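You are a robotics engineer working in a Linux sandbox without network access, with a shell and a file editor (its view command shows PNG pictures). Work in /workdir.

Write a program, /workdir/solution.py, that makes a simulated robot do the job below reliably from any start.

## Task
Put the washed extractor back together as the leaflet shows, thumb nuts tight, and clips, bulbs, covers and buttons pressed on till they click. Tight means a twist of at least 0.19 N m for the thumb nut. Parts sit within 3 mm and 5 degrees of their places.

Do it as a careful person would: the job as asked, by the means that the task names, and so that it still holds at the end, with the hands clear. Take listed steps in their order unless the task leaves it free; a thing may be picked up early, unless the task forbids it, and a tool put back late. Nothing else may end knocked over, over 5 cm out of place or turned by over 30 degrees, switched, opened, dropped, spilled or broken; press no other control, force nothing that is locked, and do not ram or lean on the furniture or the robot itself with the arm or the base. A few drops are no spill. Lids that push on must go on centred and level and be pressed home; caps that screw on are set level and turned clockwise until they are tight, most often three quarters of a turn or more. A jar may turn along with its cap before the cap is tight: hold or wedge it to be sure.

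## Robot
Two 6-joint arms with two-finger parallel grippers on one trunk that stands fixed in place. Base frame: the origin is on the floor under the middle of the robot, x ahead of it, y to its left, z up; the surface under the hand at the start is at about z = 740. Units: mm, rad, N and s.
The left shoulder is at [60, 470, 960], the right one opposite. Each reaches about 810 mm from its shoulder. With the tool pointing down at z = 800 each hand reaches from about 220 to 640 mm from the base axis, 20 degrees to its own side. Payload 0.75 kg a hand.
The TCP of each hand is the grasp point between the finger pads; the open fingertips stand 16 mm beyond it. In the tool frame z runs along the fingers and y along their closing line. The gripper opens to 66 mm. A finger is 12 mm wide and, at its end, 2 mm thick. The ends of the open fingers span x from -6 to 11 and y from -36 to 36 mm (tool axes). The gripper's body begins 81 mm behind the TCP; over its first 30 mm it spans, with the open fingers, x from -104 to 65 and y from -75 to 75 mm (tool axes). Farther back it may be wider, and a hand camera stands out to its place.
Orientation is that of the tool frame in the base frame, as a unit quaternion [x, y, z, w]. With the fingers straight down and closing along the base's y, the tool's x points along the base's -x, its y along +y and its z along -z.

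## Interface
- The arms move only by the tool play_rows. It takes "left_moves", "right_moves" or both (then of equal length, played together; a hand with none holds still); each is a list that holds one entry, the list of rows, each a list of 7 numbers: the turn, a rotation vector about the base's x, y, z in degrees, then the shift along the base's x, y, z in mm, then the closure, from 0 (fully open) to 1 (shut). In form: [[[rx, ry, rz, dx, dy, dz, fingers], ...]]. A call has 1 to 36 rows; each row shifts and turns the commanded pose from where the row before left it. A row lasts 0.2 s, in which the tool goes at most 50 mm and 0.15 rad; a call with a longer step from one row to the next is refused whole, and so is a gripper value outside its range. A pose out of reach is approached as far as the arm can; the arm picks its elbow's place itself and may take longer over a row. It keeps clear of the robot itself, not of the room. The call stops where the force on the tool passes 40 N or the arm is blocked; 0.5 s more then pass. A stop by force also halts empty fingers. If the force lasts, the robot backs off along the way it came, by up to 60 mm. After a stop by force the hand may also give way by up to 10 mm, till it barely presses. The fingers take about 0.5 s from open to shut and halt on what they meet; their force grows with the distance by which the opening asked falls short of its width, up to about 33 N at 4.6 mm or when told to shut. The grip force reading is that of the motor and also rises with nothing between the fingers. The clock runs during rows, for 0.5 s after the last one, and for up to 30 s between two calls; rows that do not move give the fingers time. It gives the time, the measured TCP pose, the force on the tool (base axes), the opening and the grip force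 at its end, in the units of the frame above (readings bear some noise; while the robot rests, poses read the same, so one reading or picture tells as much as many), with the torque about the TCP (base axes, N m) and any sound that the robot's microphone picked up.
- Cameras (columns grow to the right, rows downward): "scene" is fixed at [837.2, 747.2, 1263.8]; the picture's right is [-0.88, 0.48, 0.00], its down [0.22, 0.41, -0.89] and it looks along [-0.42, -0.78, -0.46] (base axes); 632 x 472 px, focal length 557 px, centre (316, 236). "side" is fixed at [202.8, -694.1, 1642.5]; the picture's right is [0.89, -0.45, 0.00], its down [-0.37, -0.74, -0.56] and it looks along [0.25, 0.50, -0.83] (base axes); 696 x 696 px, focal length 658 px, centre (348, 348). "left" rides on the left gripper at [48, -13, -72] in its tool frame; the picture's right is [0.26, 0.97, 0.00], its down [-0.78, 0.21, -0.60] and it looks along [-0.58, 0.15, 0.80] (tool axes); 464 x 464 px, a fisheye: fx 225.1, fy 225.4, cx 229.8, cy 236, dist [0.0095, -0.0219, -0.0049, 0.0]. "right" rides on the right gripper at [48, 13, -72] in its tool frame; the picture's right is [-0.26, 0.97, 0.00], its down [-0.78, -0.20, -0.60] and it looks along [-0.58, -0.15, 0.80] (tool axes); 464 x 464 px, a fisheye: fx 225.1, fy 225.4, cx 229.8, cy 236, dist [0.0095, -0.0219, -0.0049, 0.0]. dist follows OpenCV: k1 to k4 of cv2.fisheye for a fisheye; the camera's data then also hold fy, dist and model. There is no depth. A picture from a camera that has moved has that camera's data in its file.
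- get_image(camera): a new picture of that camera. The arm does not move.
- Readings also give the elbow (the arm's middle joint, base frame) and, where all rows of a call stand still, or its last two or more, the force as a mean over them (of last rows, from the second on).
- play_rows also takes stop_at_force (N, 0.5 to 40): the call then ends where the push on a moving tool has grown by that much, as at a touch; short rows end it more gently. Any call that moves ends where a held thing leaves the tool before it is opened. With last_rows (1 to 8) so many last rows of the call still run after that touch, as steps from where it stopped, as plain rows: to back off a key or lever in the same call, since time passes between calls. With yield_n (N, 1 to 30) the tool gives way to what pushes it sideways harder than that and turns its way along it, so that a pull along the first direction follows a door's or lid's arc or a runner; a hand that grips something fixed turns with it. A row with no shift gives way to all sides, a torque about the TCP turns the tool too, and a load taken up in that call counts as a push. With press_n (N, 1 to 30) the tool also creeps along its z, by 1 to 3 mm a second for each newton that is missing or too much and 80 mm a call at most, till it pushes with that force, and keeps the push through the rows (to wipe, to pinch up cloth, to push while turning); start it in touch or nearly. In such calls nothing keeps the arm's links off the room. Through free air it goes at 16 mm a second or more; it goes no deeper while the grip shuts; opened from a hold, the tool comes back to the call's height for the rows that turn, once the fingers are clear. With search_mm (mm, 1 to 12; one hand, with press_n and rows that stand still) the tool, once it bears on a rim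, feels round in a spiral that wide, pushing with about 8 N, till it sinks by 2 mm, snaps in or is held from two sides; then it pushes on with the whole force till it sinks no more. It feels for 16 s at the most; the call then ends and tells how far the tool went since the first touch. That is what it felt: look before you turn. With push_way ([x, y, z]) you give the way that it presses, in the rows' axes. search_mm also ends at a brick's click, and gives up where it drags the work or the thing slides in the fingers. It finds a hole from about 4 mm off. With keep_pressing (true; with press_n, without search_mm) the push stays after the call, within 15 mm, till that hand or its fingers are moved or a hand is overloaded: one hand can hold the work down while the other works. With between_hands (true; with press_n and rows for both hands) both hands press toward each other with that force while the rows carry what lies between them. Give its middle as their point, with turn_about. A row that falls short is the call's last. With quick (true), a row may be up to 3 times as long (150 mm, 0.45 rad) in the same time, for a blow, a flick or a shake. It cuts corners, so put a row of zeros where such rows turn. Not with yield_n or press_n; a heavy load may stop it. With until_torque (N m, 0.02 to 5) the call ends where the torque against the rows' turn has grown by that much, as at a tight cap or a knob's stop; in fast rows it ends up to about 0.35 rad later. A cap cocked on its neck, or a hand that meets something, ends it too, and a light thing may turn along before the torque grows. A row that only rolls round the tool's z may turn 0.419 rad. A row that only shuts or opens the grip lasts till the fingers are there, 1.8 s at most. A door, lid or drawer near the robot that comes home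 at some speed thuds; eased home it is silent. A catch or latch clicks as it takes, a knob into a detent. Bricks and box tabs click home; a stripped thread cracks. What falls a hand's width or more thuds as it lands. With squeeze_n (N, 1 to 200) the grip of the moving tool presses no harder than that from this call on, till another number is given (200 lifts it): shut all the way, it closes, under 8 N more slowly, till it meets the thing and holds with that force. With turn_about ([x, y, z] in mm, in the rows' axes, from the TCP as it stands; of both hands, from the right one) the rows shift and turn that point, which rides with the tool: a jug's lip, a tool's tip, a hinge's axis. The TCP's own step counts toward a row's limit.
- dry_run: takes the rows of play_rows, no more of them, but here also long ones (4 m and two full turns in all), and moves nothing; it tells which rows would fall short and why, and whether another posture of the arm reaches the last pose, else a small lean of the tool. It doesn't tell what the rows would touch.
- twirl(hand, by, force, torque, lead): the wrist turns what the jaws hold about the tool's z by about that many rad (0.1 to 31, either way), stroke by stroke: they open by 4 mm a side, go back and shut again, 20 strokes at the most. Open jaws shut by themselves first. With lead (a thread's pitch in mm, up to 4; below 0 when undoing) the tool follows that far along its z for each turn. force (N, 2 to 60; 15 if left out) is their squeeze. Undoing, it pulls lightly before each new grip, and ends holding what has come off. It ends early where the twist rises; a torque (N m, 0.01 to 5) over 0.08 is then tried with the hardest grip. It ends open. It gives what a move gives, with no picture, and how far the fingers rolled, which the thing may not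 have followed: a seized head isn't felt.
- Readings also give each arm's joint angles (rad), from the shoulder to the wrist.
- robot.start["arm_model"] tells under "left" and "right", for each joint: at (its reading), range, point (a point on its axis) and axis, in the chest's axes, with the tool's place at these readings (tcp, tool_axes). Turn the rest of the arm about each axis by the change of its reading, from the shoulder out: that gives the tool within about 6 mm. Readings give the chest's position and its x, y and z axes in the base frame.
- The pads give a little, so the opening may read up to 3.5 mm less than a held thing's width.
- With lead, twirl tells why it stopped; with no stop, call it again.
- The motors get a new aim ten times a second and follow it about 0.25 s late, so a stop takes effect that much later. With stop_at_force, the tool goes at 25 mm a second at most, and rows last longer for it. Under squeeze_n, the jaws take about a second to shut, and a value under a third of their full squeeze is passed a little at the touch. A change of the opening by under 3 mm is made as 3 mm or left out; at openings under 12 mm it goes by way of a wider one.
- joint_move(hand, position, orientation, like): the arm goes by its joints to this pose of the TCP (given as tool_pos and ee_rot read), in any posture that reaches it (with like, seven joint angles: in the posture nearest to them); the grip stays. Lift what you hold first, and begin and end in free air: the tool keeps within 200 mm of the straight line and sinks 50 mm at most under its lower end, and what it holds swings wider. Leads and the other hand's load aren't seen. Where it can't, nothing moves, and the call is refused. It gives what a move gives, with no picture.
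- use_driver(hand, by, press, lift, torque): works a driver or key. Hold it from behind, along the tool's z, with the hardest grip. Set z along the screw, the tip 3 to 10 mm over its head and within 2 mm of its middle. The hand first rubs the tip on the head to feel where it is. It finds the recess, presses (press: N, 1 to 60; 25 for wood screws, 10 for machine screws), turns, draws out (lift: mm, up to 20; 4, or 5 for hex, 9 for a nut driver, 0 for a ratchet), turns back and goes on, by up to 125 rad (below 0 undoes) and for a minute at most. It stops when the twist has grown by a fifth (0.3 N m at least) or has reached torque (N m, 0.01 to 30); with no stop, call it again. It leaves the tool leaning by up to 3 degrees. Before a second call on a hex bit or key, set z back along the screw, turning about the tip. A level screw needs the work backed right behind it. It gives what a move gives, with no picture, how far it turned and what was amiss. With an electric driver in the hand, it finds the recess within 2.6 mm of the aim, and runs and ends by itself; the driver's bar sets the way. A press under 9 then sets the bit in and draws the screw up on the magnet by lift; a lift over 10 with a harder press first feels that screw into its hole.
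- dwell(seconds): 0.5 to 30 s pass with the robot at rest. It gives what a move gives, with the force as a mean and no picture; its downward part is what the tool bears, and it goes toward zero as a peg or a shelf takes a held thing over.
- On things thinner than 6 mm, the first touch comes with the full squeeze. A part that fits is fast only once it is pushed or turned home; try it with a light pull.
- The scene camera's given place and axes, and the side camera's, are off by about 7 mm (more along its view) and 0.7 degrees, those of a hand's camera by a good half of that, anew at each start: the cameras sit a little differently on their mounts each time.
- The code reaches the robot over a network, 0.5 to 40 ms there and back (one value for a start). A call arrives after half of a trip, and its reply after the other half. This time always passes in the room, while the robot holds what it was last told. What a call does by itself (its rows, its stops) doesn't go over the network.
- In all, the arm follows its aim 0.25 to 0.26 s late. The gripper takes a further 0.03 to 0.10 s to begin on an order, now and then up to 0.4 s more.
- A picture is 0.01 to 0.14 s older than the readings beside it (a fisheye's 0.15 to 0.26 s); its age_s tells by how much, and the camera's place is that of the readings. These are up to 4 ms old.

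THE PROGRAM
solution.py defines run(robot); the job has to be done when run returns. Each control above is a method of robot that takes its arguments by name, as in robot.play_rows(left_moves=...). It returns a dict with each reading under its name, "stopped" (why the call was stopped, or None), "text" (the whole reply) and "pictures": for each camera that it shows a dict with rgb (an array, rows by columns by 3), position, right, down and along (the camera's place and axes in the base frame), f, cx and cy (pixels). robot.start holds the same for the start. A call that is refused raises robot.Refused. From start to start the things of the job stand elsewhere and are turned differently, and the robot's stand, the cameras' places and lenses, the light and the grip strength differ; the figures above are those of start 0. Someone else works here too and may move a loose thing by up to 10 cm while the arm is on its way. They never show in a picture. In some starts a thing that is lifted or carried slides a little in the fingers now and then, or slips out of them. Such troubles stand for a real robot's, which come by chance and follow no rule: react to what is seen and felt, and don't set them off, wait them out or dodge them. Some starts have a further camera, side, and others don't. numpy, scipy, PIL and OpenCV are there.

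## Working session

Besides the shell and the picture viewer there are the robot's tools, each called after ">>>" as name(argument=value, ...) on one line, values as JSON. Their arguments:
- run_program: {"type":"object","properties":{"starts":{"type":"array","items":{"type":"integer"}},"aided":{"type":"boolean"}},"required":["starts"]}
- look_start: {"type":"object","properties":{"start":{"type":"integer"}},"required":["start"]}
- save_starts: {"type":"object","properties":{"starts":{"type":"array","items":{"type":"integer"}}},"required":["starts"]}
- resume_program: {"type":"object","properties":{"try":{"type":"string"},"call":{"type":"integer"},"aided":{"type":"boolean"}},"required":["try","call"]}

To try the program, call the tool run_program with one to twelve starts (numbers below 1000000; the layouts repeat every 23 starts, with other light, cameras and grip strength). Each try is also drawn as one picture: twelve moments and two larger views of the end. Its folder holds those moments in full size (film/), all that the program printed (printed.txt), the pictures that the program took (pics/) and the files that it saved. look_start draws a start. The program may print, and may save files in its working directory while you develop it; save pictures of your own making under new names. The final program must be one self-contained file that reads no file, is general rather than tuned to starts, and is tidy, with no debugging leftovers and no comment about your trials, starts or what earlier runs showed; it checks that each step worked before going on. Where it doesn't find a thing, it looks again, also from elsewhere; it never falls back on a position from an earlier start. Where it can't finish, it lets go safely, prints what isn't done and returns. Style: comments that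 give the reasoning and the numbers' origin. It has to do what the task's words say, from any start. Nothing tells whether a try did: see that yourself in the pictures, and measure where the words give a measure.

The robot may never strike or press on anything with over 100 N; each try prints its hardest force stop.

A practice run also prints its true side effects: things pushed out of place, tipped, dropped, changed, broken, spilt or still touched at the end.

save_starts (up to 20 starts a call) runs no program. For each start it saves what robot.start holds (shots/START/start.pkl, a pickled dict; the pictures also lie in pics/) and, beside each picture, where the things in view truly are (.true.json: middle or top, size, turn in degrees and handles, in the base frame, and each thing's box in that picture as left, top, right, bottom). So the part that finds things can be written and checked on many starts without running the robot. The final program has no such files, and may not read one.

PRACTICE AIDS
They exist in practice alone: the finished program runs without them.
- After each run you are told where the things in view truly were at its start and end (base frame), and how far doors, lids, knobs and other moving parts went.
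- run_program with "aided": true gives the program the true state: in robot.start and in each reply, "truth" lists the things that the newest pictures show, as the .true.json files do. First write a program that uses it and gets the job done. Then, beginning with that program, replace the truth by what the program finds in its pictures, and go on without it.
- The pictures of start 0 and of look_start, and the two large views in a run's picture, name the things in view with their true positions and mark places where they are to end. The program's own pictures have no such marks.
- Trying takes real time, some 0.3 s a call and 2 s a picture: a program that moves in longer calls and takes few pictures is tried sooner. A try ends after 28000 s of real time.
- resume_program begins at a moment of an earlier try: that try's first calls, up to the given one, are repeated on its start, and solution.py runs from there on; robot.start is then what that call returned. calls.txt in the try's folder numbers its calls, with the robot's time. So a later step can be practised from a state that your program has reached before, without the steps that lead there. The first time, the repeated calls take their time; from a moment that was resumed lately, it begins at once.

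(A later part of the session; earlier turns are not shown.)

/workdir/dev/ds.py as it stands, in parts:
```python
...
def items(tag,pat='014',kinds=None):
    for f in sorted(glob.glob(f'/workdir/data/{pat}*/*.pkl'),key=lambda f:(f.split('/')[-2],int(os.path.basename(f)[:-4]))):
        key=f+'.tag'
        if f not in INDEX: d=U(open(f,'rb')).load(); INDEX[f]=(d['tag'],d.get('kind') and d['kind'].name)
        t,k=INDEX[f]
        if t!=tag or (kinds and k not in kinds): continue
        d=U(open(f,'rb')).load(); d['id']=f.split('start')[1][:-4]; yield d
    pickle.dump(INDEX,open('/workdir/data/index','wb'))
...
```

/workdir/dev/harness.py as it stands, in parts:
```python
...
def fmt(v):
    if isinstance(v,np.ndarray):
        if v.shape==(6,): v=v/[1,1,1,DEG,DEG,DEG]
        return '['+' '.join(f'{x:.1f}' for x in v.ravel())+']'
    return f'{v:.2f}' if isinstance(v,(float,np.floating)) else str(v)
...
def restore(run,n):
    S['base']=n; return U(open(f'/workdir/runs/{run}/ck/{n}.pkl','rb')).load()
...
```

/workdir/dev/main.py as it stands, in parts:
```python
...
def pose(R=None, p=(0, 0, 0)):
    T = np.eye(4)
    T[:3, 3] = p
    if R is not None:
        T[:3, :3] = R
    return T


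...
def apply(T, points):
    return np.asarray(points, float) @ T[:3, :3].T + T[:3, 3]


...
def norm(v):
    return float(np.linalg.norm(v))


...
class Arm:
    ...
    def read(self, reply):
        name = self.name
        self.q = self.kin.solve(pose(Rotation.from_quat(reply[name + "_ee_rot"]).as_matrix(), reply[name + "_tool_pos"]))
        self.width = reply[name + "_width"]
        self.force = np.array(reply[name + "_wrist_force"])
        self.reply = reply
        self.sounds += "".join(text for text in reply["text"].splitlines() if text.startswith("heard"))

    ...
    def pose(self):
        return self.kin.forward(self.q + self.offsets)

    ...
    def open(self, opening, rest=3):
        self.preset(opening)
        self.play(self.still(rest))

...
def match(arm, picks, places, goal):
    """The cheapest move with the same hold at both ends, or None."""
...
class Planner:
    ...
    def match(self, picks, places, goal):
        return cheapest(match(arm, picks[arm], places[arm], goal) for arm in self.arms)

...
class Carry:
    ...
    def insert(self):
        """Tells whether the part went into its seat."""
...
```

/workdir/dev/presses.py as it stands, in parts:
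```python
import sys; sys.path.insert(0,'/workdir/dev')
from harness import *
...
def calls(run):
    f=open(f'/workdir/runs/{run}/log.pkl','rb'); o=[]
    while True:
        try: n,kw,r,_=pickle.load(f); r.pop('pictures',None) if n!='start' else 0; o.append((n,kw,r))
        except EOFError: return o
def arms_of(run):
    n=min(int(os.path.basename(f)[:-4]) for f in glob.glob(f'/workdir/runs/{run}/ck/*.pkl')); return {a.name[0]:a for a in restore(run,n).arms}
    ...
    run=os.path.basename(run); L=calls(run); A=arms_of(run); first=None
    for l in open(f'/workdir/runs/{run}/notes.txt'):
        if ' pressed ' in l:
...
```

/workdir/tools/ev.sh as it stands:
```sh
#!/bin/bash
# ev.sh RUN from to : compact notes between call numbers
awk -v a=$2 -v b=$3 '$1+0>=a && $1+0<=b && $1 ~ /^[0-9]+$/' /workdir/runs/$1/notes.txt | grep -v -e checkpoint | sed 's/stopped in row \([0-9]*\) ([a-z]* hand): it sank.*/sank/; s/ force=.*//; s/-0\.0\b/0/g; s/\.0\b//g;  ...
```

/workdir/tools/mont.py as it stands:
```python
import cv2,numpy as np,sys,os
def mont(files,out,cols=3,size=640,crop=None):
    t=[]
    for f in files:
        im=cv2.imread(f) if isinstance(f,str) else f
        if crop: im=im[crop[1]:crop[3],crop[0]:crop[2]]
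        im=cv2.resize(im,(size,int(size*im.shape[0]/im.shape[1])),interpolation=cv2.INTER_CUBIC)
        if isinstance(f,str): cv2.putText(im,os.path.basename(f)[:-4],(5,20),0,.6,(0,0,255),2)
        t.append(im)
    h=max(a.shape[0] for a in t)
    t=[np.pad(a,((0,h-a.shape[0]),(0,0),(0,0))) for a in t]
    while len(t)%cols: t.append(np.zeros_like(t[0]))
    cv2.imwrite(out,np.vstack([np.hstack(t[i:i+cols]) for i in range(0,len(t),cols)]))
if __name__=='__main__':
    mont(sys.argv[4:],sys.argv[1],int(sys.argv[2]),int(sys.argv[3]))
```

View /workdir/v/m1.png

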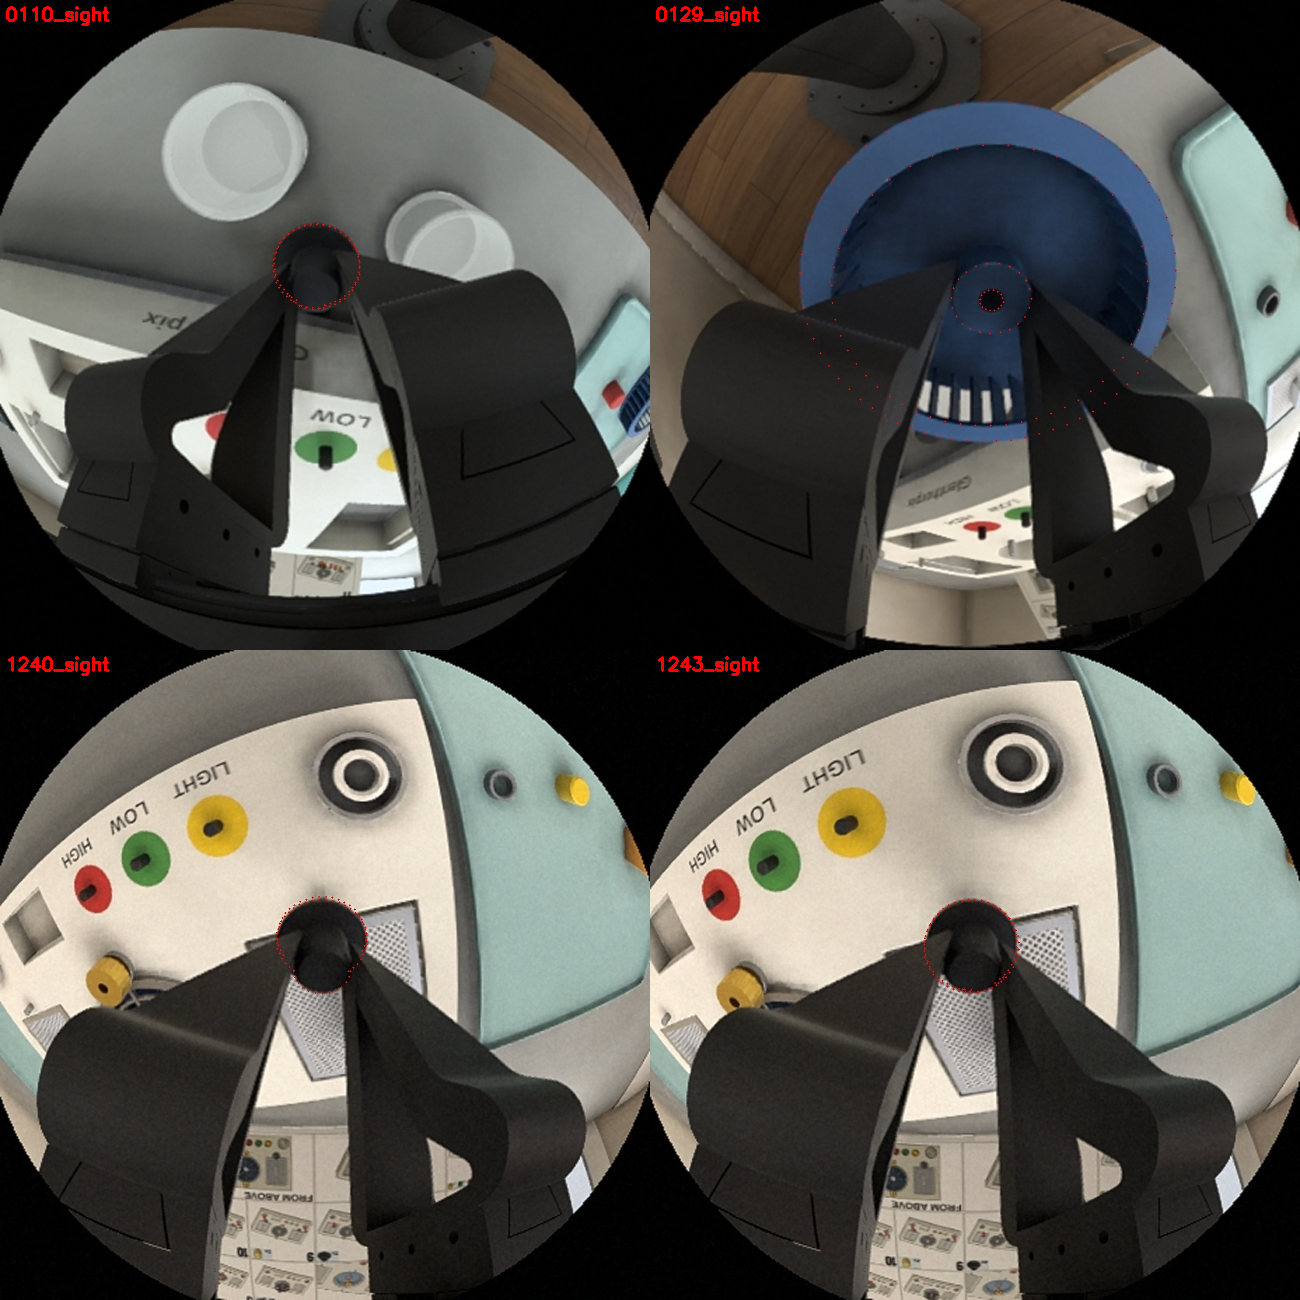

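```bash
cd /workdir; cat > /tmp/tr.py <<'E'
import sys; sys.path.insert(0,'/workdir/dev')
from presses import *
run=sys.argv[1]; L=calls(run); x,y,rad=map(float,sys.argv[4:7]); last={}
for i,(n,kw,r) in enumerate(L):
    if int(sys.argv[2])<=i<=int(sys.argv[3]):
        for t in r.get('truth') or []:
            if np.hypot(t['centre'][0]-x,t['centre'][1]-y)<rad:
                k=(t['name'],tuple(t['centre']),t.get('tilt'))
                if k not in last: last[k]=i; print(i,k)
E
python3 /tmp/tr.py 016_start55 0 180 350 -50 130; python3 - <<'E'
import sys; sys.path.insert(0,'/workdir/dev')
from presses import *
job=restore('016_start55',94)
print([(p.kind.name,p.pose[:3,3].round().tolist()) for p in job.scene.loose if norm(p.pose[:2,3]-[350,-50])<150])
import collections
D=collections.defaultdict(list)
for d in sorted(glob.glob('/workdir/runs/01[56]_*')):
    fresh=False; k=0
    for l in open(d+'/notes.txt'):
        if ' grip ' in l: k=0
        if ' offered ' in l: k=9
        if ' sight ' in l and k<2:
            k+=1; v=[float(x) for x in l.split('slid=[')[1].split(']')[0].split()]
            D[l.split(' sight ')[1].split(' held')[0].split()[-1 if 'button' in l else 0]].append((v,d[-11:].replace('start','')+':'+l.split()[0]))
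for k,v in D.items():
    A=np.array([a for a,_ in v]); print(k,len(A),'sd',A.std(0).round(1),[(n,a[0],a[2],a[4]) for a,n in v if abs(a[4])>3.5 or norm(a[:3])>3.5])
E
sed -n '/^def fit_held/,/^def /p' src/35_parts.py
```

```text
0 ('filter clip', (329.0, 36.0, 749.0), 0)
0 ('lamp cover', (368.0, -75.0, 757.0), 0)
106 ('filter clip', (331.0, 34.0, 750.0), 1)
107 ('filter clip', (331.0, 35.0, 774.0), 1)
108 ('filter clip', (384.0, -122.0, 778.0), 1)
109 ('filter clip', (384.0, -122.0, 777.0), 1)
111 ('filter clip', (384.0, -121.0, 759.0), 10)
115 ('filter clip', (381.0, -115.0, 749.0), 0)
115 ('lamp cover', (359.0, -61.0, 757.0), 0)
127 ('fan impeller', (322.0, -13.0, 787.0), 2)
128 ('fan impeller', (322.0, -13.0, 787.0), 3)
130 ('fan impeller', (324.0, -15.0, 772.0), 23)
130 ('lamp cover', (362.0, -64.0, 757.0), 0)
132 ('lamp cover', (363.0, -65.0, 757.0), 0)
133 ('fan impeller', (324.0, -16.0, 772.0), 23)
134 ('fan impeller', (332.0, -18.0, 754.0), 0)
134 ('lamp cover', (379.0, -78.0, 757.0), 0)
144 ('fan impeller', (333.0, -19.0, 754.0), 0)
145 ('fan impeller', (334.0, -17.0, 780.0), 0)
[('clip', [336.0, 38.0, 740.0]), ('lamp cover', [375.0, -73.0, 740.0]), ('green button', [391.0, 13.0, 740.0]), ('lamp cover', [360.0, -156.0, 740.0])]
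def fit_held(picture, kind, guess, pad, things):
    """Fit a part between the pads. It can slide there and pivot about their closing line, but
    hardly move otherwise; it is taken to have stayed as it was unless the picture says it hasn't."""
    edges, axes = kind.edges(picture, things, kind not in PALE), picture.tool[:3, :3]

    def fit(T, slide=3.0, pivot=4.0):
        return Fit(picture, T, edges, (4, 3, 2, 2), T, [slide, 0.7, slide, 0.7 * DEG, pivot * DEG, 1.2 * DEG], axes, doubt=0.3)

    def odds(T):  # a small part's outline tells little of its pivot
        return 5 * norm(gap(guess, T)[3:]) / kind.radius

    still = fit(guess, 1.0, 1.0 if kind.radius < 25 else 2.5)
    if still.support > 0.88:
        return still
    pivots = [turned(guess, from_rotvec(axes[:, 1] * a * DEG), pad) for a in np.arange(-48, 49, 4 if kind.radius > 25 else 8)]
    moved = kind.locate(picture, edges, pivots, spread_out(10.5, 1.5, axes[:, 0], axes[:, 2]), fit, odds)
    return moved if moved.support > still.support + 0.07 + odds(moved.pose) else still


def detect(picture, kinds, around, span, things):Traceback (most recent call last):
  File "<stdin>", line 13, in <module>
IndexError: list index out of range
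```

```bash
cd /workdir; cat > dev/piv.py <<'E'
import sys; sys.path.insert(0,'/workdir/dev')
from presses import *
import collections,re
D=collections.defaultdict(list)
for d in sorted(glob.glob(f'/workdir/runs/{sys.argv[1]}_*')):
    k=0; L=calls(os.path.basename(d))
    for l in open(d+'/notes.txt'):
        if ' grip ' in l: k=0
        if ' offered ' in l: k=9
        m=re.match(r'(\d+) t\d+ (.) sight (.*) held=(\S+) slid=\[(.*?)\]',l)
        if m and k<2:
            k+=1; v=[float(x) for x in m[5].split()]; r=L[int(m[1])][2]; name=m[3].split()[-1 if 'button' in l or 'cup' in l or 'cover' in l or 'nut' in l else 0]
            p=np.array(L[int(m[1])-1][2][('left' if m[2]=='l' else 'right')+'_tool_pos'])
            tr=[t.get('tilt') for t in r.get('truth') or [] if name in t['name'] and norm(np.array(t['centre'])-p)<45]
            D[name].append((v,d.split('start')[1]+':'+m[1],float(m[4]),tr))
for k,v in D.items():
    A=np.array([a[0] for a in v]); print(k,len(A),'sup',np.percentile([a[2] for a in v],[5,50]).round(2).tolist(),'sd',A.std(0).round(1))
    for a,n,s,tr in v:
        if abs(a[4])>3.5 or norm(a[:3])>3.5: print('    ',n,'slid',a[0],a[2],'pivot',a[4],'sup',s,'true tilt',tr)
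E
python3 dev/piv.py '01[56]'
```

```text
impeller 43 sup [0.85, 0.92] sd [1.  0.1 0.9 0.2 1.9 0.1]
     9:161 slid -3.8 -0.0 pivot -12.2 sup 0.72 true tilt [14]
     58:108 slid -4.4 -2.2 pivot -1.9 sup 0.92 true tilt [1]
     60:124 slid 0.1 4.0 pivot 0.0 sup 0.96 true tilt [1]
nut 112 sup [0.88, 0.97] sd [0.5 0.1 0.5 0.1 0.3 0.2]
guard 37 sup [0.66, 0.8] sd [0.5 0.1 1.2 0.3 0.5 0.6]
     65:375 slid 0.2 6.4 pivot -0.1 sup 0.73 true tilt [2]
charcoal 92 sup [0.55, 0.66] sd [1.3 0.3 1.4 0.1 1.  0.1]
     3:886 slid -0.8 3.5 pivot 0.1 sup 0.64 true tilt [0]
     9:1098 slid 7.8 7.0 pivot -0.4 sup 0.59 true tilt [1]
     46:1100 slid 5.0 -3.8 pivot 0.0 sup 0.57 true tilt [0]
     54:844 slid -1.0 -6.2 pivot 0.1 sup 0.8 true tilt [1]
     59:1371 slid 2.3 3.1 pivot 2.7 sup 0.69 true tilt [3]
     66:1509 slid -2.4 -2.3 pivot 5.1 sup 0.7 true tilt [6]
grease 73 sup [0.63, 0.78] sd [0.6 0.2 2.  0.2 0.7 0.2]
     22:1194 slid -0.0 15.2 pivot -3.1 sup 0.58 true tilt []
     58:1204 slid 1.5 5.1 pivot 0.3 sup 0.65 true tilt [0]
clip 83 sup [0.69, 0.8] sd [0.8 0.2 1.  0.2 3.  0.1]
     55:110 slid 2.0 -2.6 pivot -10.1 sup 0.83 true tilt [1]
     58:1243 slid 4.0 -4.8 pivot -16.7 sup 0.84 true tilt [4]
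     58:1275 slid 4.0 -3.4 pivot -18.4 sup 0.77 true tilt [0]
     59:1546 slid 1.4 -3.5 pivot -10.3 sup 0.79 true tilt [1]
bulb 120 sup [0.73, 0.85] sd [1.4 0.3 1.1 0.2 0.8 0.2]
     3:1094 slid -0.5 4.2 pivot -3.7 sup 0.85 true tilt [2]
     4:1207 slid -3.4 -1.0 pivot -2.1 sup 0.84 true tilt [1]
     8:1314 slid 1.0 -0.5 pivot 4.5 sup 0.79 true tilt [3]
     58:1453 slid 3.5 1.3 pivot 0.5 sup 0.95 true tilt [89]
     59:1610 slid -4.0 -1.4 pivot 1.5 sup 0.91 true tilt [0]
     60:1173 slid 1.3 -5.4 pivot 2.2 sup 0.92 true tilt [0]
     63:1349 slid 8.4 1.6 pivot 0.5 sup 0.82 true tilt [3]
     65:1219 slid -9.2 6.8 pivot 0.3 sup 0.86 true tilt [2]
cover 82 sup [0.68, 0.84] sd [0.6 0.2 1.3 0.5 1.3 0.1]
     12:1779 slid -1.3 1.4 pivot -7.4 sup 0.82 true tilt [0]
     8:1382 slid -1.7 8.2 pivot -1.7 sup 0.92 true tilt []
cup 52 sup [0.67, 0.77] sd [0.5 0.2 1.4 0.4 0.8 0.2]
     3:1256 slid -0.2 -4.0 pivot -1.2 sup 0.82 true tilt [3]
     9:1667 slid 0.4 -0.2 pivot -3.6 sup 0.56 true tilt [23]
     54:1268 slid -0.0 -5.7 pivot 0.1 sup 0.91 true tilt [1]
     58:1585 slid -0.6 -5.6 pivot -0.9 sup 0.79 true tilt [0]
     60:1346 slid 0.2 -5.8 pivot -0.9 sup 0.67 true tilt [1]
button 127 sup [0.82, 0.94] sd [1.  0.2 1.  0.2 1.9 0.1]
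     46:1141 slid 8.4 -8.1 pivot -18.9 sup 0.74 true tilt []
     63:1544 slid -2.5 3.0 pivot 6.4 sup 0.96 true tilt []
     65:1459 slid 0.3 -5.1 pivot 3.7 sup 0.89 true tilt []
```

```bash
cd /workdir; cat > dev/piv.py <<'E'
import sys; sys.path.insert(0,'/workdir/dev')
from presses import *
import collections,re
D=collections.defaultdict(list)
for d in sorted(glob.glob(f'/workdir/runs/{sys.argv[1]}_*')):
    k=0; run=os.path.basename(d); L=calls(run); A=arms_of(run); tot=np.zeros(6)
    def inhand(i,s,name):
        a=A[s]; a.read(L[i][2] if L[i][0]!='get_image' else L[i-1][2]); T=a.pose
        tr=[t for t in L[i][2].get('truth') or [] if name in t['name'] and norm(np.array(t['centre'])-apply(T,PAD))<32]
        return (T[:3,:3].T@(np.array(tr[0]['centre'])-apply(T,PAD)),tr[0].get('tilt')) if tr else None
    for l in open(d+'/notes.txt'):
        if ' grip ' in l: k=0; g=int(l.split()[0]); tot=np.zeros(6)
        if ' offered ' in l: k=9
        m=re.match(r'(\d+) t\d+ (.) sight (.*) held=(\S+) slid=\[(.*?)\]',l)
        if m and k<2:
            k+=1; v=np.array([float(x) for x in m[5].split()]); tot=tot+v; name=m[3].split()[-1 if 'button' in l or 'cup' in l or 'cover' in l or 'nut' in l else 0]
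            a,b=inhand(g,m[2],name),inhand(int(m[1]),m[2],name)
            if a and b: D[name].append((tot,d.split('start')[1]+':'+m[1],float(m[4]),b[0]-a[0],b[1],v))
for k,v in D.items():
    print(k,len(v),'true z shift pct',np.percentile([a[3][2] for a in v],[2,50,98]).round(1))
    for a,n,s,t,tilt,own in v:
        if abs(own[4])>3.5 or norm(own[:3])>3.5 or abs(t[2])>4: print('    ',n,'fit',fmt(a[[0,2,4]]),'sup',s,'true',fmt(t),tilt)
E
python3 dev/piv.py '01[56]'
```

```text
impeller 43 true z shift pct [-2.9 -0.1  6.1]
     12:107 fit [0.5 0.1 -1.5] sup 0.93 true [9.7 1.7 5.1] 4
     12:111 fit [0.4 0.4 -0.8] sup 0.87 true [9.1 1.2 6.4] 1
     9:161 fit [-3.8 0.0 -12.2] sup 0.72 true [5.2 -4.7 -2.4] 14
     56:106 fit [-0.1 2.5 -0.2] sup 0.98 true [3.9 2.6 4.5] 0
     58:108 fit [-4.4 -2.2 -1.9] sup 0.92 true [11.3 1.4 5.9] 1
     58:113 fit [-4.3 -2.3 -2.0] sup 0.9 true [11.8 2.0 6.1] 1
     60:124 fit [0.1 4.0 0.0] sup 0.96 true [0.6 -1.3 3.3] 1
nut 112 true z shift pct [-2.9  0.6  3.6]
     12:492 fit [-1.3 0.5 0.8] sup 0.98 true [-3.8 -3.7 4.1] 0
     52:773 fit [0.1 -1.2 -0.1] sup 0.92 true [-7.7 5.9 -5.9] 1
     52:777 fit [0.3 -1.5 -0.4] sup 0.95 true [-8.3 5.9 -5.8] 1
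guard 37 true z shift pct [-4.7  0.4  7.5]
     52:439 fit [-1.1 -0.4 0.7] sup 0.73 true [9.8 8.5 -4.7] 0
     52:444 fit [-1.3 -0.4 1.0] sup 0.67 true [9.8 8.9 -4.6] 0
     65:370 fit [1.1 0.9 -2.2] sup 0.56 true [2.0 1.1 7.4] 0
     65:375 fit [1.3 7.3 -2.3] sup 0.73 true [1.9 1.6 7.8] 2
charcoal 92 true z shift pct [-3.2 -0.2  4.9]
     3:886 fit [-0.8 3.5 0.1] sup 0.64 true [-1.8 -0.2 5.2] 0
     3:889 fit [0.8 3.8 -0.4] sup 0.67 true [-1.5 0.0 4.8] 1
     9:1098 fit [7.8 7.0 -0.4] sup 0.59 true [-0.8 0.4 0.7] 1
     46:1100 fit [5.6 -5.0 0.0] sup 0.57 true [8.4 -7.6 -3.2] 0
     54:844 fit [-0.7 -7.0 -0.1] sup 0.8 true [-3.4 -3.3 -0.4] 1
     59:1367 fit [1.0 0.0 -3.1] sup 0.71 true [-1.2 2.0 5.1] 1
     59:1371 fit [3.3 3.1 -0.4] sup 0.69 true [-1.6 2.3 4.6] 3
     66:1509 fit [-2.4 -2.3 5.1] sup 0.7 true [-1.9 -1.0 -0.9] 6
grease 72 true z shift pct [-3.  -0.1  6.9]
     12:1569 fit [-1.0 -0.7 0.2] sup 0.76 true [-5.6 0.3 5.0] 2
     12:1574 fit [-1.0 -0.8 0.3] sup 0.74 true [-5.6 -0.3 5.1] 1
     58:1204 fit [1.5 5.1 0.3] sup 0.65 true [-4.9 -0.4 8.2] 0
     58:1208 fit [1.9 5.4 -0.9] sup 0.75 true [-5.3 -0.2 8.7] 0
clip 83 true z shift pct [-1.8  0.1  4.6]
     12:1626 fit [-1.0 0.3 0.8] sup 0.93 true [-2.7 8.0 6.9] 3
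     12:1629 fit [-1.1 0.8 1.2] sup 0.93 true [-3.3 8.1 7.3] 0
     55:110 fit [2.0 -2.6 -10.1] sup 0.83 true [2.0 -1.4 -0.5] 1
     58:1243 fit [4.3 -3.5 -17.2] sup 0.84 true [1.0 0.1 0.1] 4
     58:1275 fit [4.0 -3.4 -18.4] sup 0.77 true [2.5 2.6 0.2] 0
     59:1546 fit [1.4 -3.5 -10.3] sup 0.79 true [-1.5 1.5 -0.4] 1
bulb 120 true z shift pct [-6.4  0.4  5.2]
     12:1656 fit [0.4 -0.7 0.0] sup 0.71 true [-1.2 4.2 -10.3] 1
     3:1094 fit [-0.5 4.2 -3.7] sup 0.85 true [-4.2 3.2 4.2] 2
     4:1207 fit [-3.4 -1.0 -2.1] sup 0.84 true [0.2 2.5 0.5] 1
     4:1323 fit [-0.4 -0.6 0.7] sup 0.82 true [-0.2 4.6 4.3] 1
     8:1314 fit [1.0 -0.5 4.5] sup 0.79 true [0.3 -0.5 -0.2] 3
     9:1422 fit [0.2 1.0 0.1] sup 0.67 true [-2.4 -6.2 9.0] 1
     52:1275 fit [-0.9 -0.9 0.0] sup 0.75 true [-9.2 -8.4 5.8] 91
     55:1605 fit [1.5 0.8 -0.1] sup 0.82 true [1.3 -0.6 5.7] 0
     56:944 fit [0.2 -0.1 0.4] sup 0.85 true [-2.8 -2.7 -5.7] 1
     58:1403 fit [0.4 0.2 0.6] sup 0.82 true [0.1 3.8 -11.5] 1
     58:1453 fit [3.5 1.3 0.5] sup 0.95 true [0.1 1.0 1.0] 89
     59:1610 fit [-4.0 -1.4 1.5] sup 0.91 true [6.4 -4.7 2.8] 0
     60:1173 fit [1.3 -5.4 2.2] sup 0.92 true [-2.8 1.3 -0.9] 0
     63:1298 fit [-0.3 -0.9 0.7] sup 0.81 true [-4.8 -6.2 -6.9] 1
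     63:1349 fit [8.4 1.6 0.5] sup 0.82 true [0.5 -2.9 -0.1] 3
     65:1219 fit [-9.2 6.8 0.3] sup 0.86 true [-4.6 0.4 4.3] 2
     66:1687 fit [-1.9 -1.2 0.9] sup 0.75 true [-2.6 0.6 4.4] 0
     66:1737 fit [-0.4 -0.5 1.1] sup 0.82 true [-1.6 4.9 -5.5] 1
cover 36 true z shift pct [-2.  -0.1  2.3]
     12:1779 fit [-1.3 1.3 -7.0] sup 0.82 true [0.9 4.4 0.3] 0
cup 52 true z shift pct [-5.3 -0.7  2.4]
     3:1256 fit [-0.2 -4.0 -1.2] sup 0.82 true [1.6 4.7 -4.7] 3
     3:1259 fit [-0.2 -4.0 -1.4] sup 0.77 true [1.9 4.2 -5.0] 0
     9:1667 fit [0.4 -0.2 -3.6] sup 0.56 true [2.9 11.9 -0.4] 23
     54:1268 fit [0.0 -5.7 0.1] sup 0.91 true [-0.1 4.6 -4.4] 1
     54:1271 fit [0.0 -5.7 0.1] sup 0.89 true [-0.0 4.5 -5.4] 1
     58:1585 fit [-0.6 -5.6 -0.9] sup 0.79 true [-6.3 10.9 -2.1] 0
     60:1346 fit [0.2 -5.8 -0.9] sup 0.67 true [0.1 -2.0 -5.9] 1
```

```bash
cd /workdir; e(){ echo "== $*"; bash tools/ev.sh 016_start$1 $2 $3 | grep -v " body " | cut -c1-${4:-140}; }; e 52 1325 1342; python3 /tmp/tr.py 016_start52 1325 1342 700 300 200 | grep bulb; e 66 1345 1400; e 52 1159 1180 200; e 54 1439 1470 170
```

```text
== 52 1325 1342
1326 r inspect bulb at=[-0.4 -0.4 -3.9] want=1.00 sup=0.89 n=70 true=[321,-144,807] y82 t0
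1326 l MOVE bulb at=[770.8 358.2 748] tilts=[40 40] cost=564.30 to=[315.6 310.2 752.1]
1330 l find bulb merit=0.86 moved=[-0.1 -1.3 0.1 -1.3 0 0]
1334 l find bulb merit=0.87 moved=[-1.5 -0.1 0 0.2 0.1 0]
1336 l grip off=[-2.3 -2.3 0.2 0 -0.2 0.5] missed=1.47 width=0.00 want=16.20
1338 - SETBACK why=no good grip on the bulb
1338 l MOVE bulb at=[771.9 359 749.5] tilts=[40 40] cost=610.18 to=[315.6 310.2 752.1]
1341 l find bulb merit=0.55 moved=[1.6 -60 -35 -111.4 0.1 0]
1341 - SETBACK why=the bulb has moved
1341 FAILED no bulb is in sight and in reach
1341 r MOVE lamp cover at=[419.9 -251.9 740] tilts=[-0.1 0] cost=17.41 to=seat
1325 ('plug-in bulb', (757.0, 367.0, 748.0), 90)
1336 ('plug-in bulb', (825.0, 349.0, 748.0), 90)
== 66 1345 1400
1345 r sight charcoal held=0.73 slid=[0.8 -0.1 -0.3 0 0 0.2] w=6.90
1350 r offered at=[-0.8 2 5.9] bias=[0 0 0]
1351 lower[1.1 -1.6 -1.5][1.1 -1.6 -7.9]
1354 r sight charcoal held=0.85 slid=[-0.3 0.9 -1.2 0.1 0.3 0.2] w=6.90
1355 lower[-0.9 -0.3 -9.9][0 -0.1 -16.3][-0.5 -0.2 -25.8][-0.7 -0.1 -30.2][-0.9 0.1 -30.4][-1.1 0.3 -30.5]
1361 > the right: [-2.5, -1.4, -0.5]
1362 r searched at=[0.3 -2.2 -30.9]
1363 lower[0 -1.4 -31.3]
1365 r sight charcoal held=0.78 slid=[0.4 0 -0.5 0.1 -0.4 -0.1] w=6.90
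1369 r inspect charcoal at=[0.4 -1.9 1.6] want=-32.50 sup=0.73 n=148 true=[574,-172,771] y-92 t0
1369 l MOVE charcoal at=[616.5 353 743.8] tilts=[27 27] cost=147.29 to=seat
1373 l find charcoal merit=0.00 moved=[-1.6 -0.2 0.1 0 0 -0.2]
1373 - SETBACK why=the charcoal isn't where it was
1376 l search charcoal found=[('charcoal filter', [625, 351, 743], 0.59)]
1376 l MOVE charcoal at=[624.6 351.4 742.9] tilts=[-27.8 -28] cost=155.22 to=seat
1379 l find charcoal merit=0.90 moved=[-1 8.5 0.7 0 0 -0.2]
1382 l find charcoal merit=0.00 moved=[-0.1 0.3 1 -0.1 0 0.4]
1382 - SETBACK why=the charcoal isn't where it was
1385 l search found=[]
1388 l search charcoal found=[('charcoal filter', [616, 351, 743], 0.98)]
1388 l MOVE charcoal at=[616.5 350.6 743.3] tilts=[27.1 27] cost=207.64 to=seat
1391 l find charcoal merit=0.96 moved=[0.9 -0.3 0.6 0 0 -0.1]
1395 l find charcoal merit=0.86 moved=[0.1 1 1.1 0 0 0]
1398 l grip off=[0 -0.5 0.1 0.3 -0.4 0.1] missed=0.84 width=6.90 want=8
== 52 1159 1180 200
1159 - SLIDE shift=[-64.7 -26.8 0]
1162 l inspect guard at=[1.7 0.2 0.2] want=0.00 sup=0.81 n=98 true=[493,14,802] y90 t0
1168 l grip off=[0.6 -1.3 2.7 0.2 0.8 -0.1] missed=2.85 width=22.80 want=22
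1169 l pull 
1170 l pull 
1171 l pull 
1172 l pull 
1173 > stopped in row 1 (left hand): the arm was blocked
1173 l pull 
1174 > stopped in row 3 (left hand): the arm was blocked
1174 l pull 
1175 > stopped in row 3 (left hand): the arm was blocked
1175 l pull 
1176 > stopped in row 3 (left hand): the arm was blocked
1176 l pull 
1177 > stopped in row 3 (left hand): the arm was blocked
1177 l pull 
1178 > stopped in row 3 (left hand): the arm was blocked
1178 l pull 
1179 > stopped in row 3 (left hand): the arm was blocked
1179 l pull 
1180 > stopped in row 3 (left hand): the arm was blocked
1180 l pull 
== 54 1439 1470 170
1439 r inspect yellow button at=[-0.2 0 -2] want=1.00 sup=0.84 n=76 true=
1439 - SLIDE shift=[37.9 54.2 0]
1442 r inspect guard at=[0.5 0.9 0.4] want=0.00 sup=0.89 n=90 true=[408,-93,802] y-172 t0
1446 r grip off=[-0.8 0.8 0.3 0.7 -0.3 -0.1] missed=0.96 width=22.60 want=22
1447 r pull 
1448 r pull 
1449 r pull 
1450 r pull 
1451 r pull 
1452 r pull 
1453 r pull 
1454 r pull 
1455 r pull 
1456 r pull 
1457 r pull 
1458 > stopped in row 1 (right hand): the held thing left the tool
1458 r pull 
1459 r pull 
1464 r inspect guard at=[0.8 0.1 -2.6] want=0.00 sup=0.35 n=79 true=
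1464 - slid off=[-10.7 3.6 -0.3] yaw=8.67
1465 END []
```

```bash
cd /workdir; grep -E " pull | slid | SLIDE" runs/016_start52/notes.txt | awk '$1<1260' | awk 'NR<9 || NR%5==0 || /slid|SLIDE/' | cut -d' ' -f1,4- | cut -c1-130; echo; awk '$1>=1446' runs/016_start54/notes.txt | cut -d' ' -f1,4- | cut -c1-130; python3 /tmp/tr.py 016_start52 0 1325 740 300 200 | grep -E "bulb|nut"; python3 /tmp/tr.py 016_start54 1440 1470 450 -100 100 | grep -i -E "extr|body"; python3 tools/mont.py v/m1.png 2 650 runs/016_start52/o/1330_find.jpg runs/016_start52/o/1334_find.jpg runs/016_start66/o/1373_find.jpg runs/016_start66/o/1382_find.jpg
```

```text
1159 SLIDE  shift=[-64.7 -26.8 0.0]
1169 pull  force=12.00 step=0.13 off=[-0.2 0.3 0.0] turn=[0.0 -0.6 -0.3] F=[17.5 -2.9 -6.1]
1170 pull  force=13.95 step=-0.04 off=[-0.2 0.4 0.0] turn=[0.0 -0.6 -0.3] F=[21.3 -4.1 -4.7]
1171 pull  force=15.96 step=0.14 off=[-0.4 0.3 0.0] turn=[-0.0 -0.5 -0.5] F=[19.1 1.6 -3.1]
1172 pull  force=17.91 step=2.88 off=[-3.3 -0.2 0.0] turn=[0.2 0.1 -0.6] F=[13.3 4.9 -7.1]
1173 pull  force=18.76 step=2.77 off=[-6.0 -0.8 0.1] turn=[0.3 -0.1 -0.6] F=[2.2 -4.4 -0.1]
1174 pull  force=19.65 step=2.31 off=[-8.3 -1.4 0.1] turn=[0.3 -0.5 -0.8] F=[2.6 -5.7 0.3]
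1175 pull  force=20.73 step=-0.09 off=[-8.2 -1.4 0.0] turn=[0.3 -0.5 -0.8] F=[3.6 -4.7 1.5]
1177 pull  force=24.74 step=0.64 off=[-8.9 -1.4 -0.0] turn=[0.4 -0.2 -0.8] F=[4.8 -6.4 3.3]
1182 pull  force=30.00 step=1.21 off=[-14.1 -1.8 0.1] turn=[0.9 -0.8 -1.4] F=[2.1 -3.4 0.3]
1187 pull  force=30.00 step=0.07 off=[-18.6 -2.8 -0.0] turn=[0.8 -0.5 -1.4] F=[2.2 -4.3 2.4]
1192 pull  force=30.00 step=0.89 off=[-22.2 -3.0 -0.0] turn=[0.7 -0.0 -1.5] F=[3.3 -6.2 4.1]
1197 pull  force=30.00 step=0.10 off=[-22.5 -2.8 -0.1] turn=[0.6 -0.8 -1.4] F=[1.2 -2.5 2.4]
1202 pull  force=30.00 step=0.46 off=[-26.7 -3.7 -0.1] turn=[0.8 -0.5 -1.6] F=[2.5 -4.0 2.1]
1207 pull  force=30.00 step=0.42 off=[-30.5 -4.3 0.0] turn=[0.8 -1.0 -1.4] F=[1.3 -3.5 1.0]
1212 pull  force=30.00 step=0.68 off=[-32.9 -5.0 -0.1] turn=[0.7 -0.7 -1.6] F=[1.9 -3.5 1.9]
1218 slid  off=[-31.9 0.2 -0.3] yaw=-89.85
1218 SLIDE  shift=[-34.6 -20.0 0.0]
1226 pull  force=14.04 step=-0.09 off=[0.1 0.2 -0.2] turn=[-0.0 -0.4 -0.5] F=[20.6 -1.3 -1.9]
1231 pull  force=23.99 step=0.30 off=[-0.3 -0.2 -0.2] turn=[0.1 -0.1 -0.8] F=[3.9 -6.5 3.5]
1236 pull  force=30.00 step=1.32 off=[-7.7 -1.8 -0.4] turn=[1.1 -0.8 -1.5] F=[3.2 -5.4 5.3]
1241 pull  force=30.00 step=1.07 off=[-12.5 -2.5 -0.7] turn=[1.2 -0.3 -1.7] F=[4.3 -6.1 1.4]
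1246 pull  force=30.00 step=0.62 off=[-16.0 -3.7 -0.7] turn=[1.2 -0.7 -1.8] F=[3.6 -6.4 3.6]
1251 pull  force=30.00 step=2.60 off=[-23.1 -5.7 -0.9] turn=[1.5 -0.4 -1.9] F=[2.9 -4.6 1.8]
1259 slid  off=[-55.1 -6.7 -0.5] yaw=-90.39

1446 grip  off=[-0.8 0.8 0.3 0.7 -0.3 -0.1] missed=0.96 width=22.60 want=22
1447 pull  force=12.00 step=0.71 off=[0.5 0.5 -0.2] turn=[-0.5 0.8 0.0] F=[-16.3 -21.4 5.1]
1448 pull  force=13.72 step=0.16 off=[0.4 0.8 -0.3] turn=[-0.5 1.0 0.0] F=[-17.5 -23.0 5.6]
1449 pull  force=15.65 step=0.08 off=[0.4 0.9 -0.3] turn=[-0.5 1.0 0.0] F=[-12.4 -17.3 -4.8]
1450 pull  force=17.62 step=3.07 off=[2.1 3.4 0.0] turn=[-0.3 0.2 0.1] F=[-11.3 -13.9 -14.6]
1451 pull  force=18.39 step=2.79 off=[3.7 5.7 -0.1] turn=[-0.4 0.5 0.4] F=[-17.7 -23.7 2.2]
1452 pull  force=19.27 step=3.76 off=[5.7 8.9 -0.2] turn=[-0.4 0.5 0.4] F=[-18.3 -23.6 1.7]
1453 pull  force=19.77 step=3.69 off=[7.7 12.0 -0.3] turn=[-0.5 0.6 0.5] F=[-18.2 -23.4 0.5]
1454 pull  force=20.29 step=3.44 off=[9.3 15.1 -0.4] turn=[-0.4 0.6 0.5] F=[-15.9 -20.5 8.9]
1455 pull  force=20.92 step=3.96 off=[11.3 18.5 -0.4] turn=[-0.3 0.1 0.4] F=[-18.1 -23.2 5.2]
1456 pull  force=21.33 step=5.45 off=[14.2 23.2 -0.5] turn=[-0.3 0.0 0.3] F=[-17.8 -22.5 0.4]
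1457 pull  force=21.16 step=4.31 off=[16.3 27.0 -0.7] turn=[-0.3 0.0 0.2] F=[-15.1 -18.4 -2.2]
1458   > stopped in row 1 (right hand): the held thing left the tool
1458 pull  force=21.43 step=21.50 off=[23.2 48.4 16.1] turn=[0.7 -3.7 -0.7] F=[-2.2 -2.4 -0.3]
1459 pull  force=14.83 step=16.33 off=[30.8 62.9 8.4] turn=[0.7 -2.5 -0.3] F=[-5.5 -7.1 0.8]
1464 body  sup=0.16 n=244 off=[-2.7 -0.3 3.5 0.1 -0.1 -0.2]
1464 inspect guard at=[0.8 0.1 -2.6] want=0.00 sup=0.35 n=79 true=
1464 slid  off=[-10.7 3.6 -0.3] yaw=8.67
1465 []
0 ('plug-in bulb', (757.0, 367.0, 748.0), 90)
1440 ('countertop extractor', (413.0, -125.0, 773.0), 0)
1450 ('countertop extractor', (414.0, -122.0, 773.0), 0)
1451 ('countertop extractor', (415.0, -120.0, 773.0), 0)
1452 ('countertop extractor', (417.0, -118.0, 773.0), 0)
1453 ('countertop extractor', (418.0, -115.0, 773.0), 0)
1454 ('countertop extractor', (420.0, -113.0, 773.0), 0)
1455 ('countertop extractor', (421.0, -110.0, 773.0), 0)
1456 ('countertop extractor', (423.0, -107.0, 773.0), 0)
1457 ('countertop extractor', (425.0, -105.0, 773.0), 0)
1458 ('countertop extractor', (425.0, -104.0, 773.0), 0)
```

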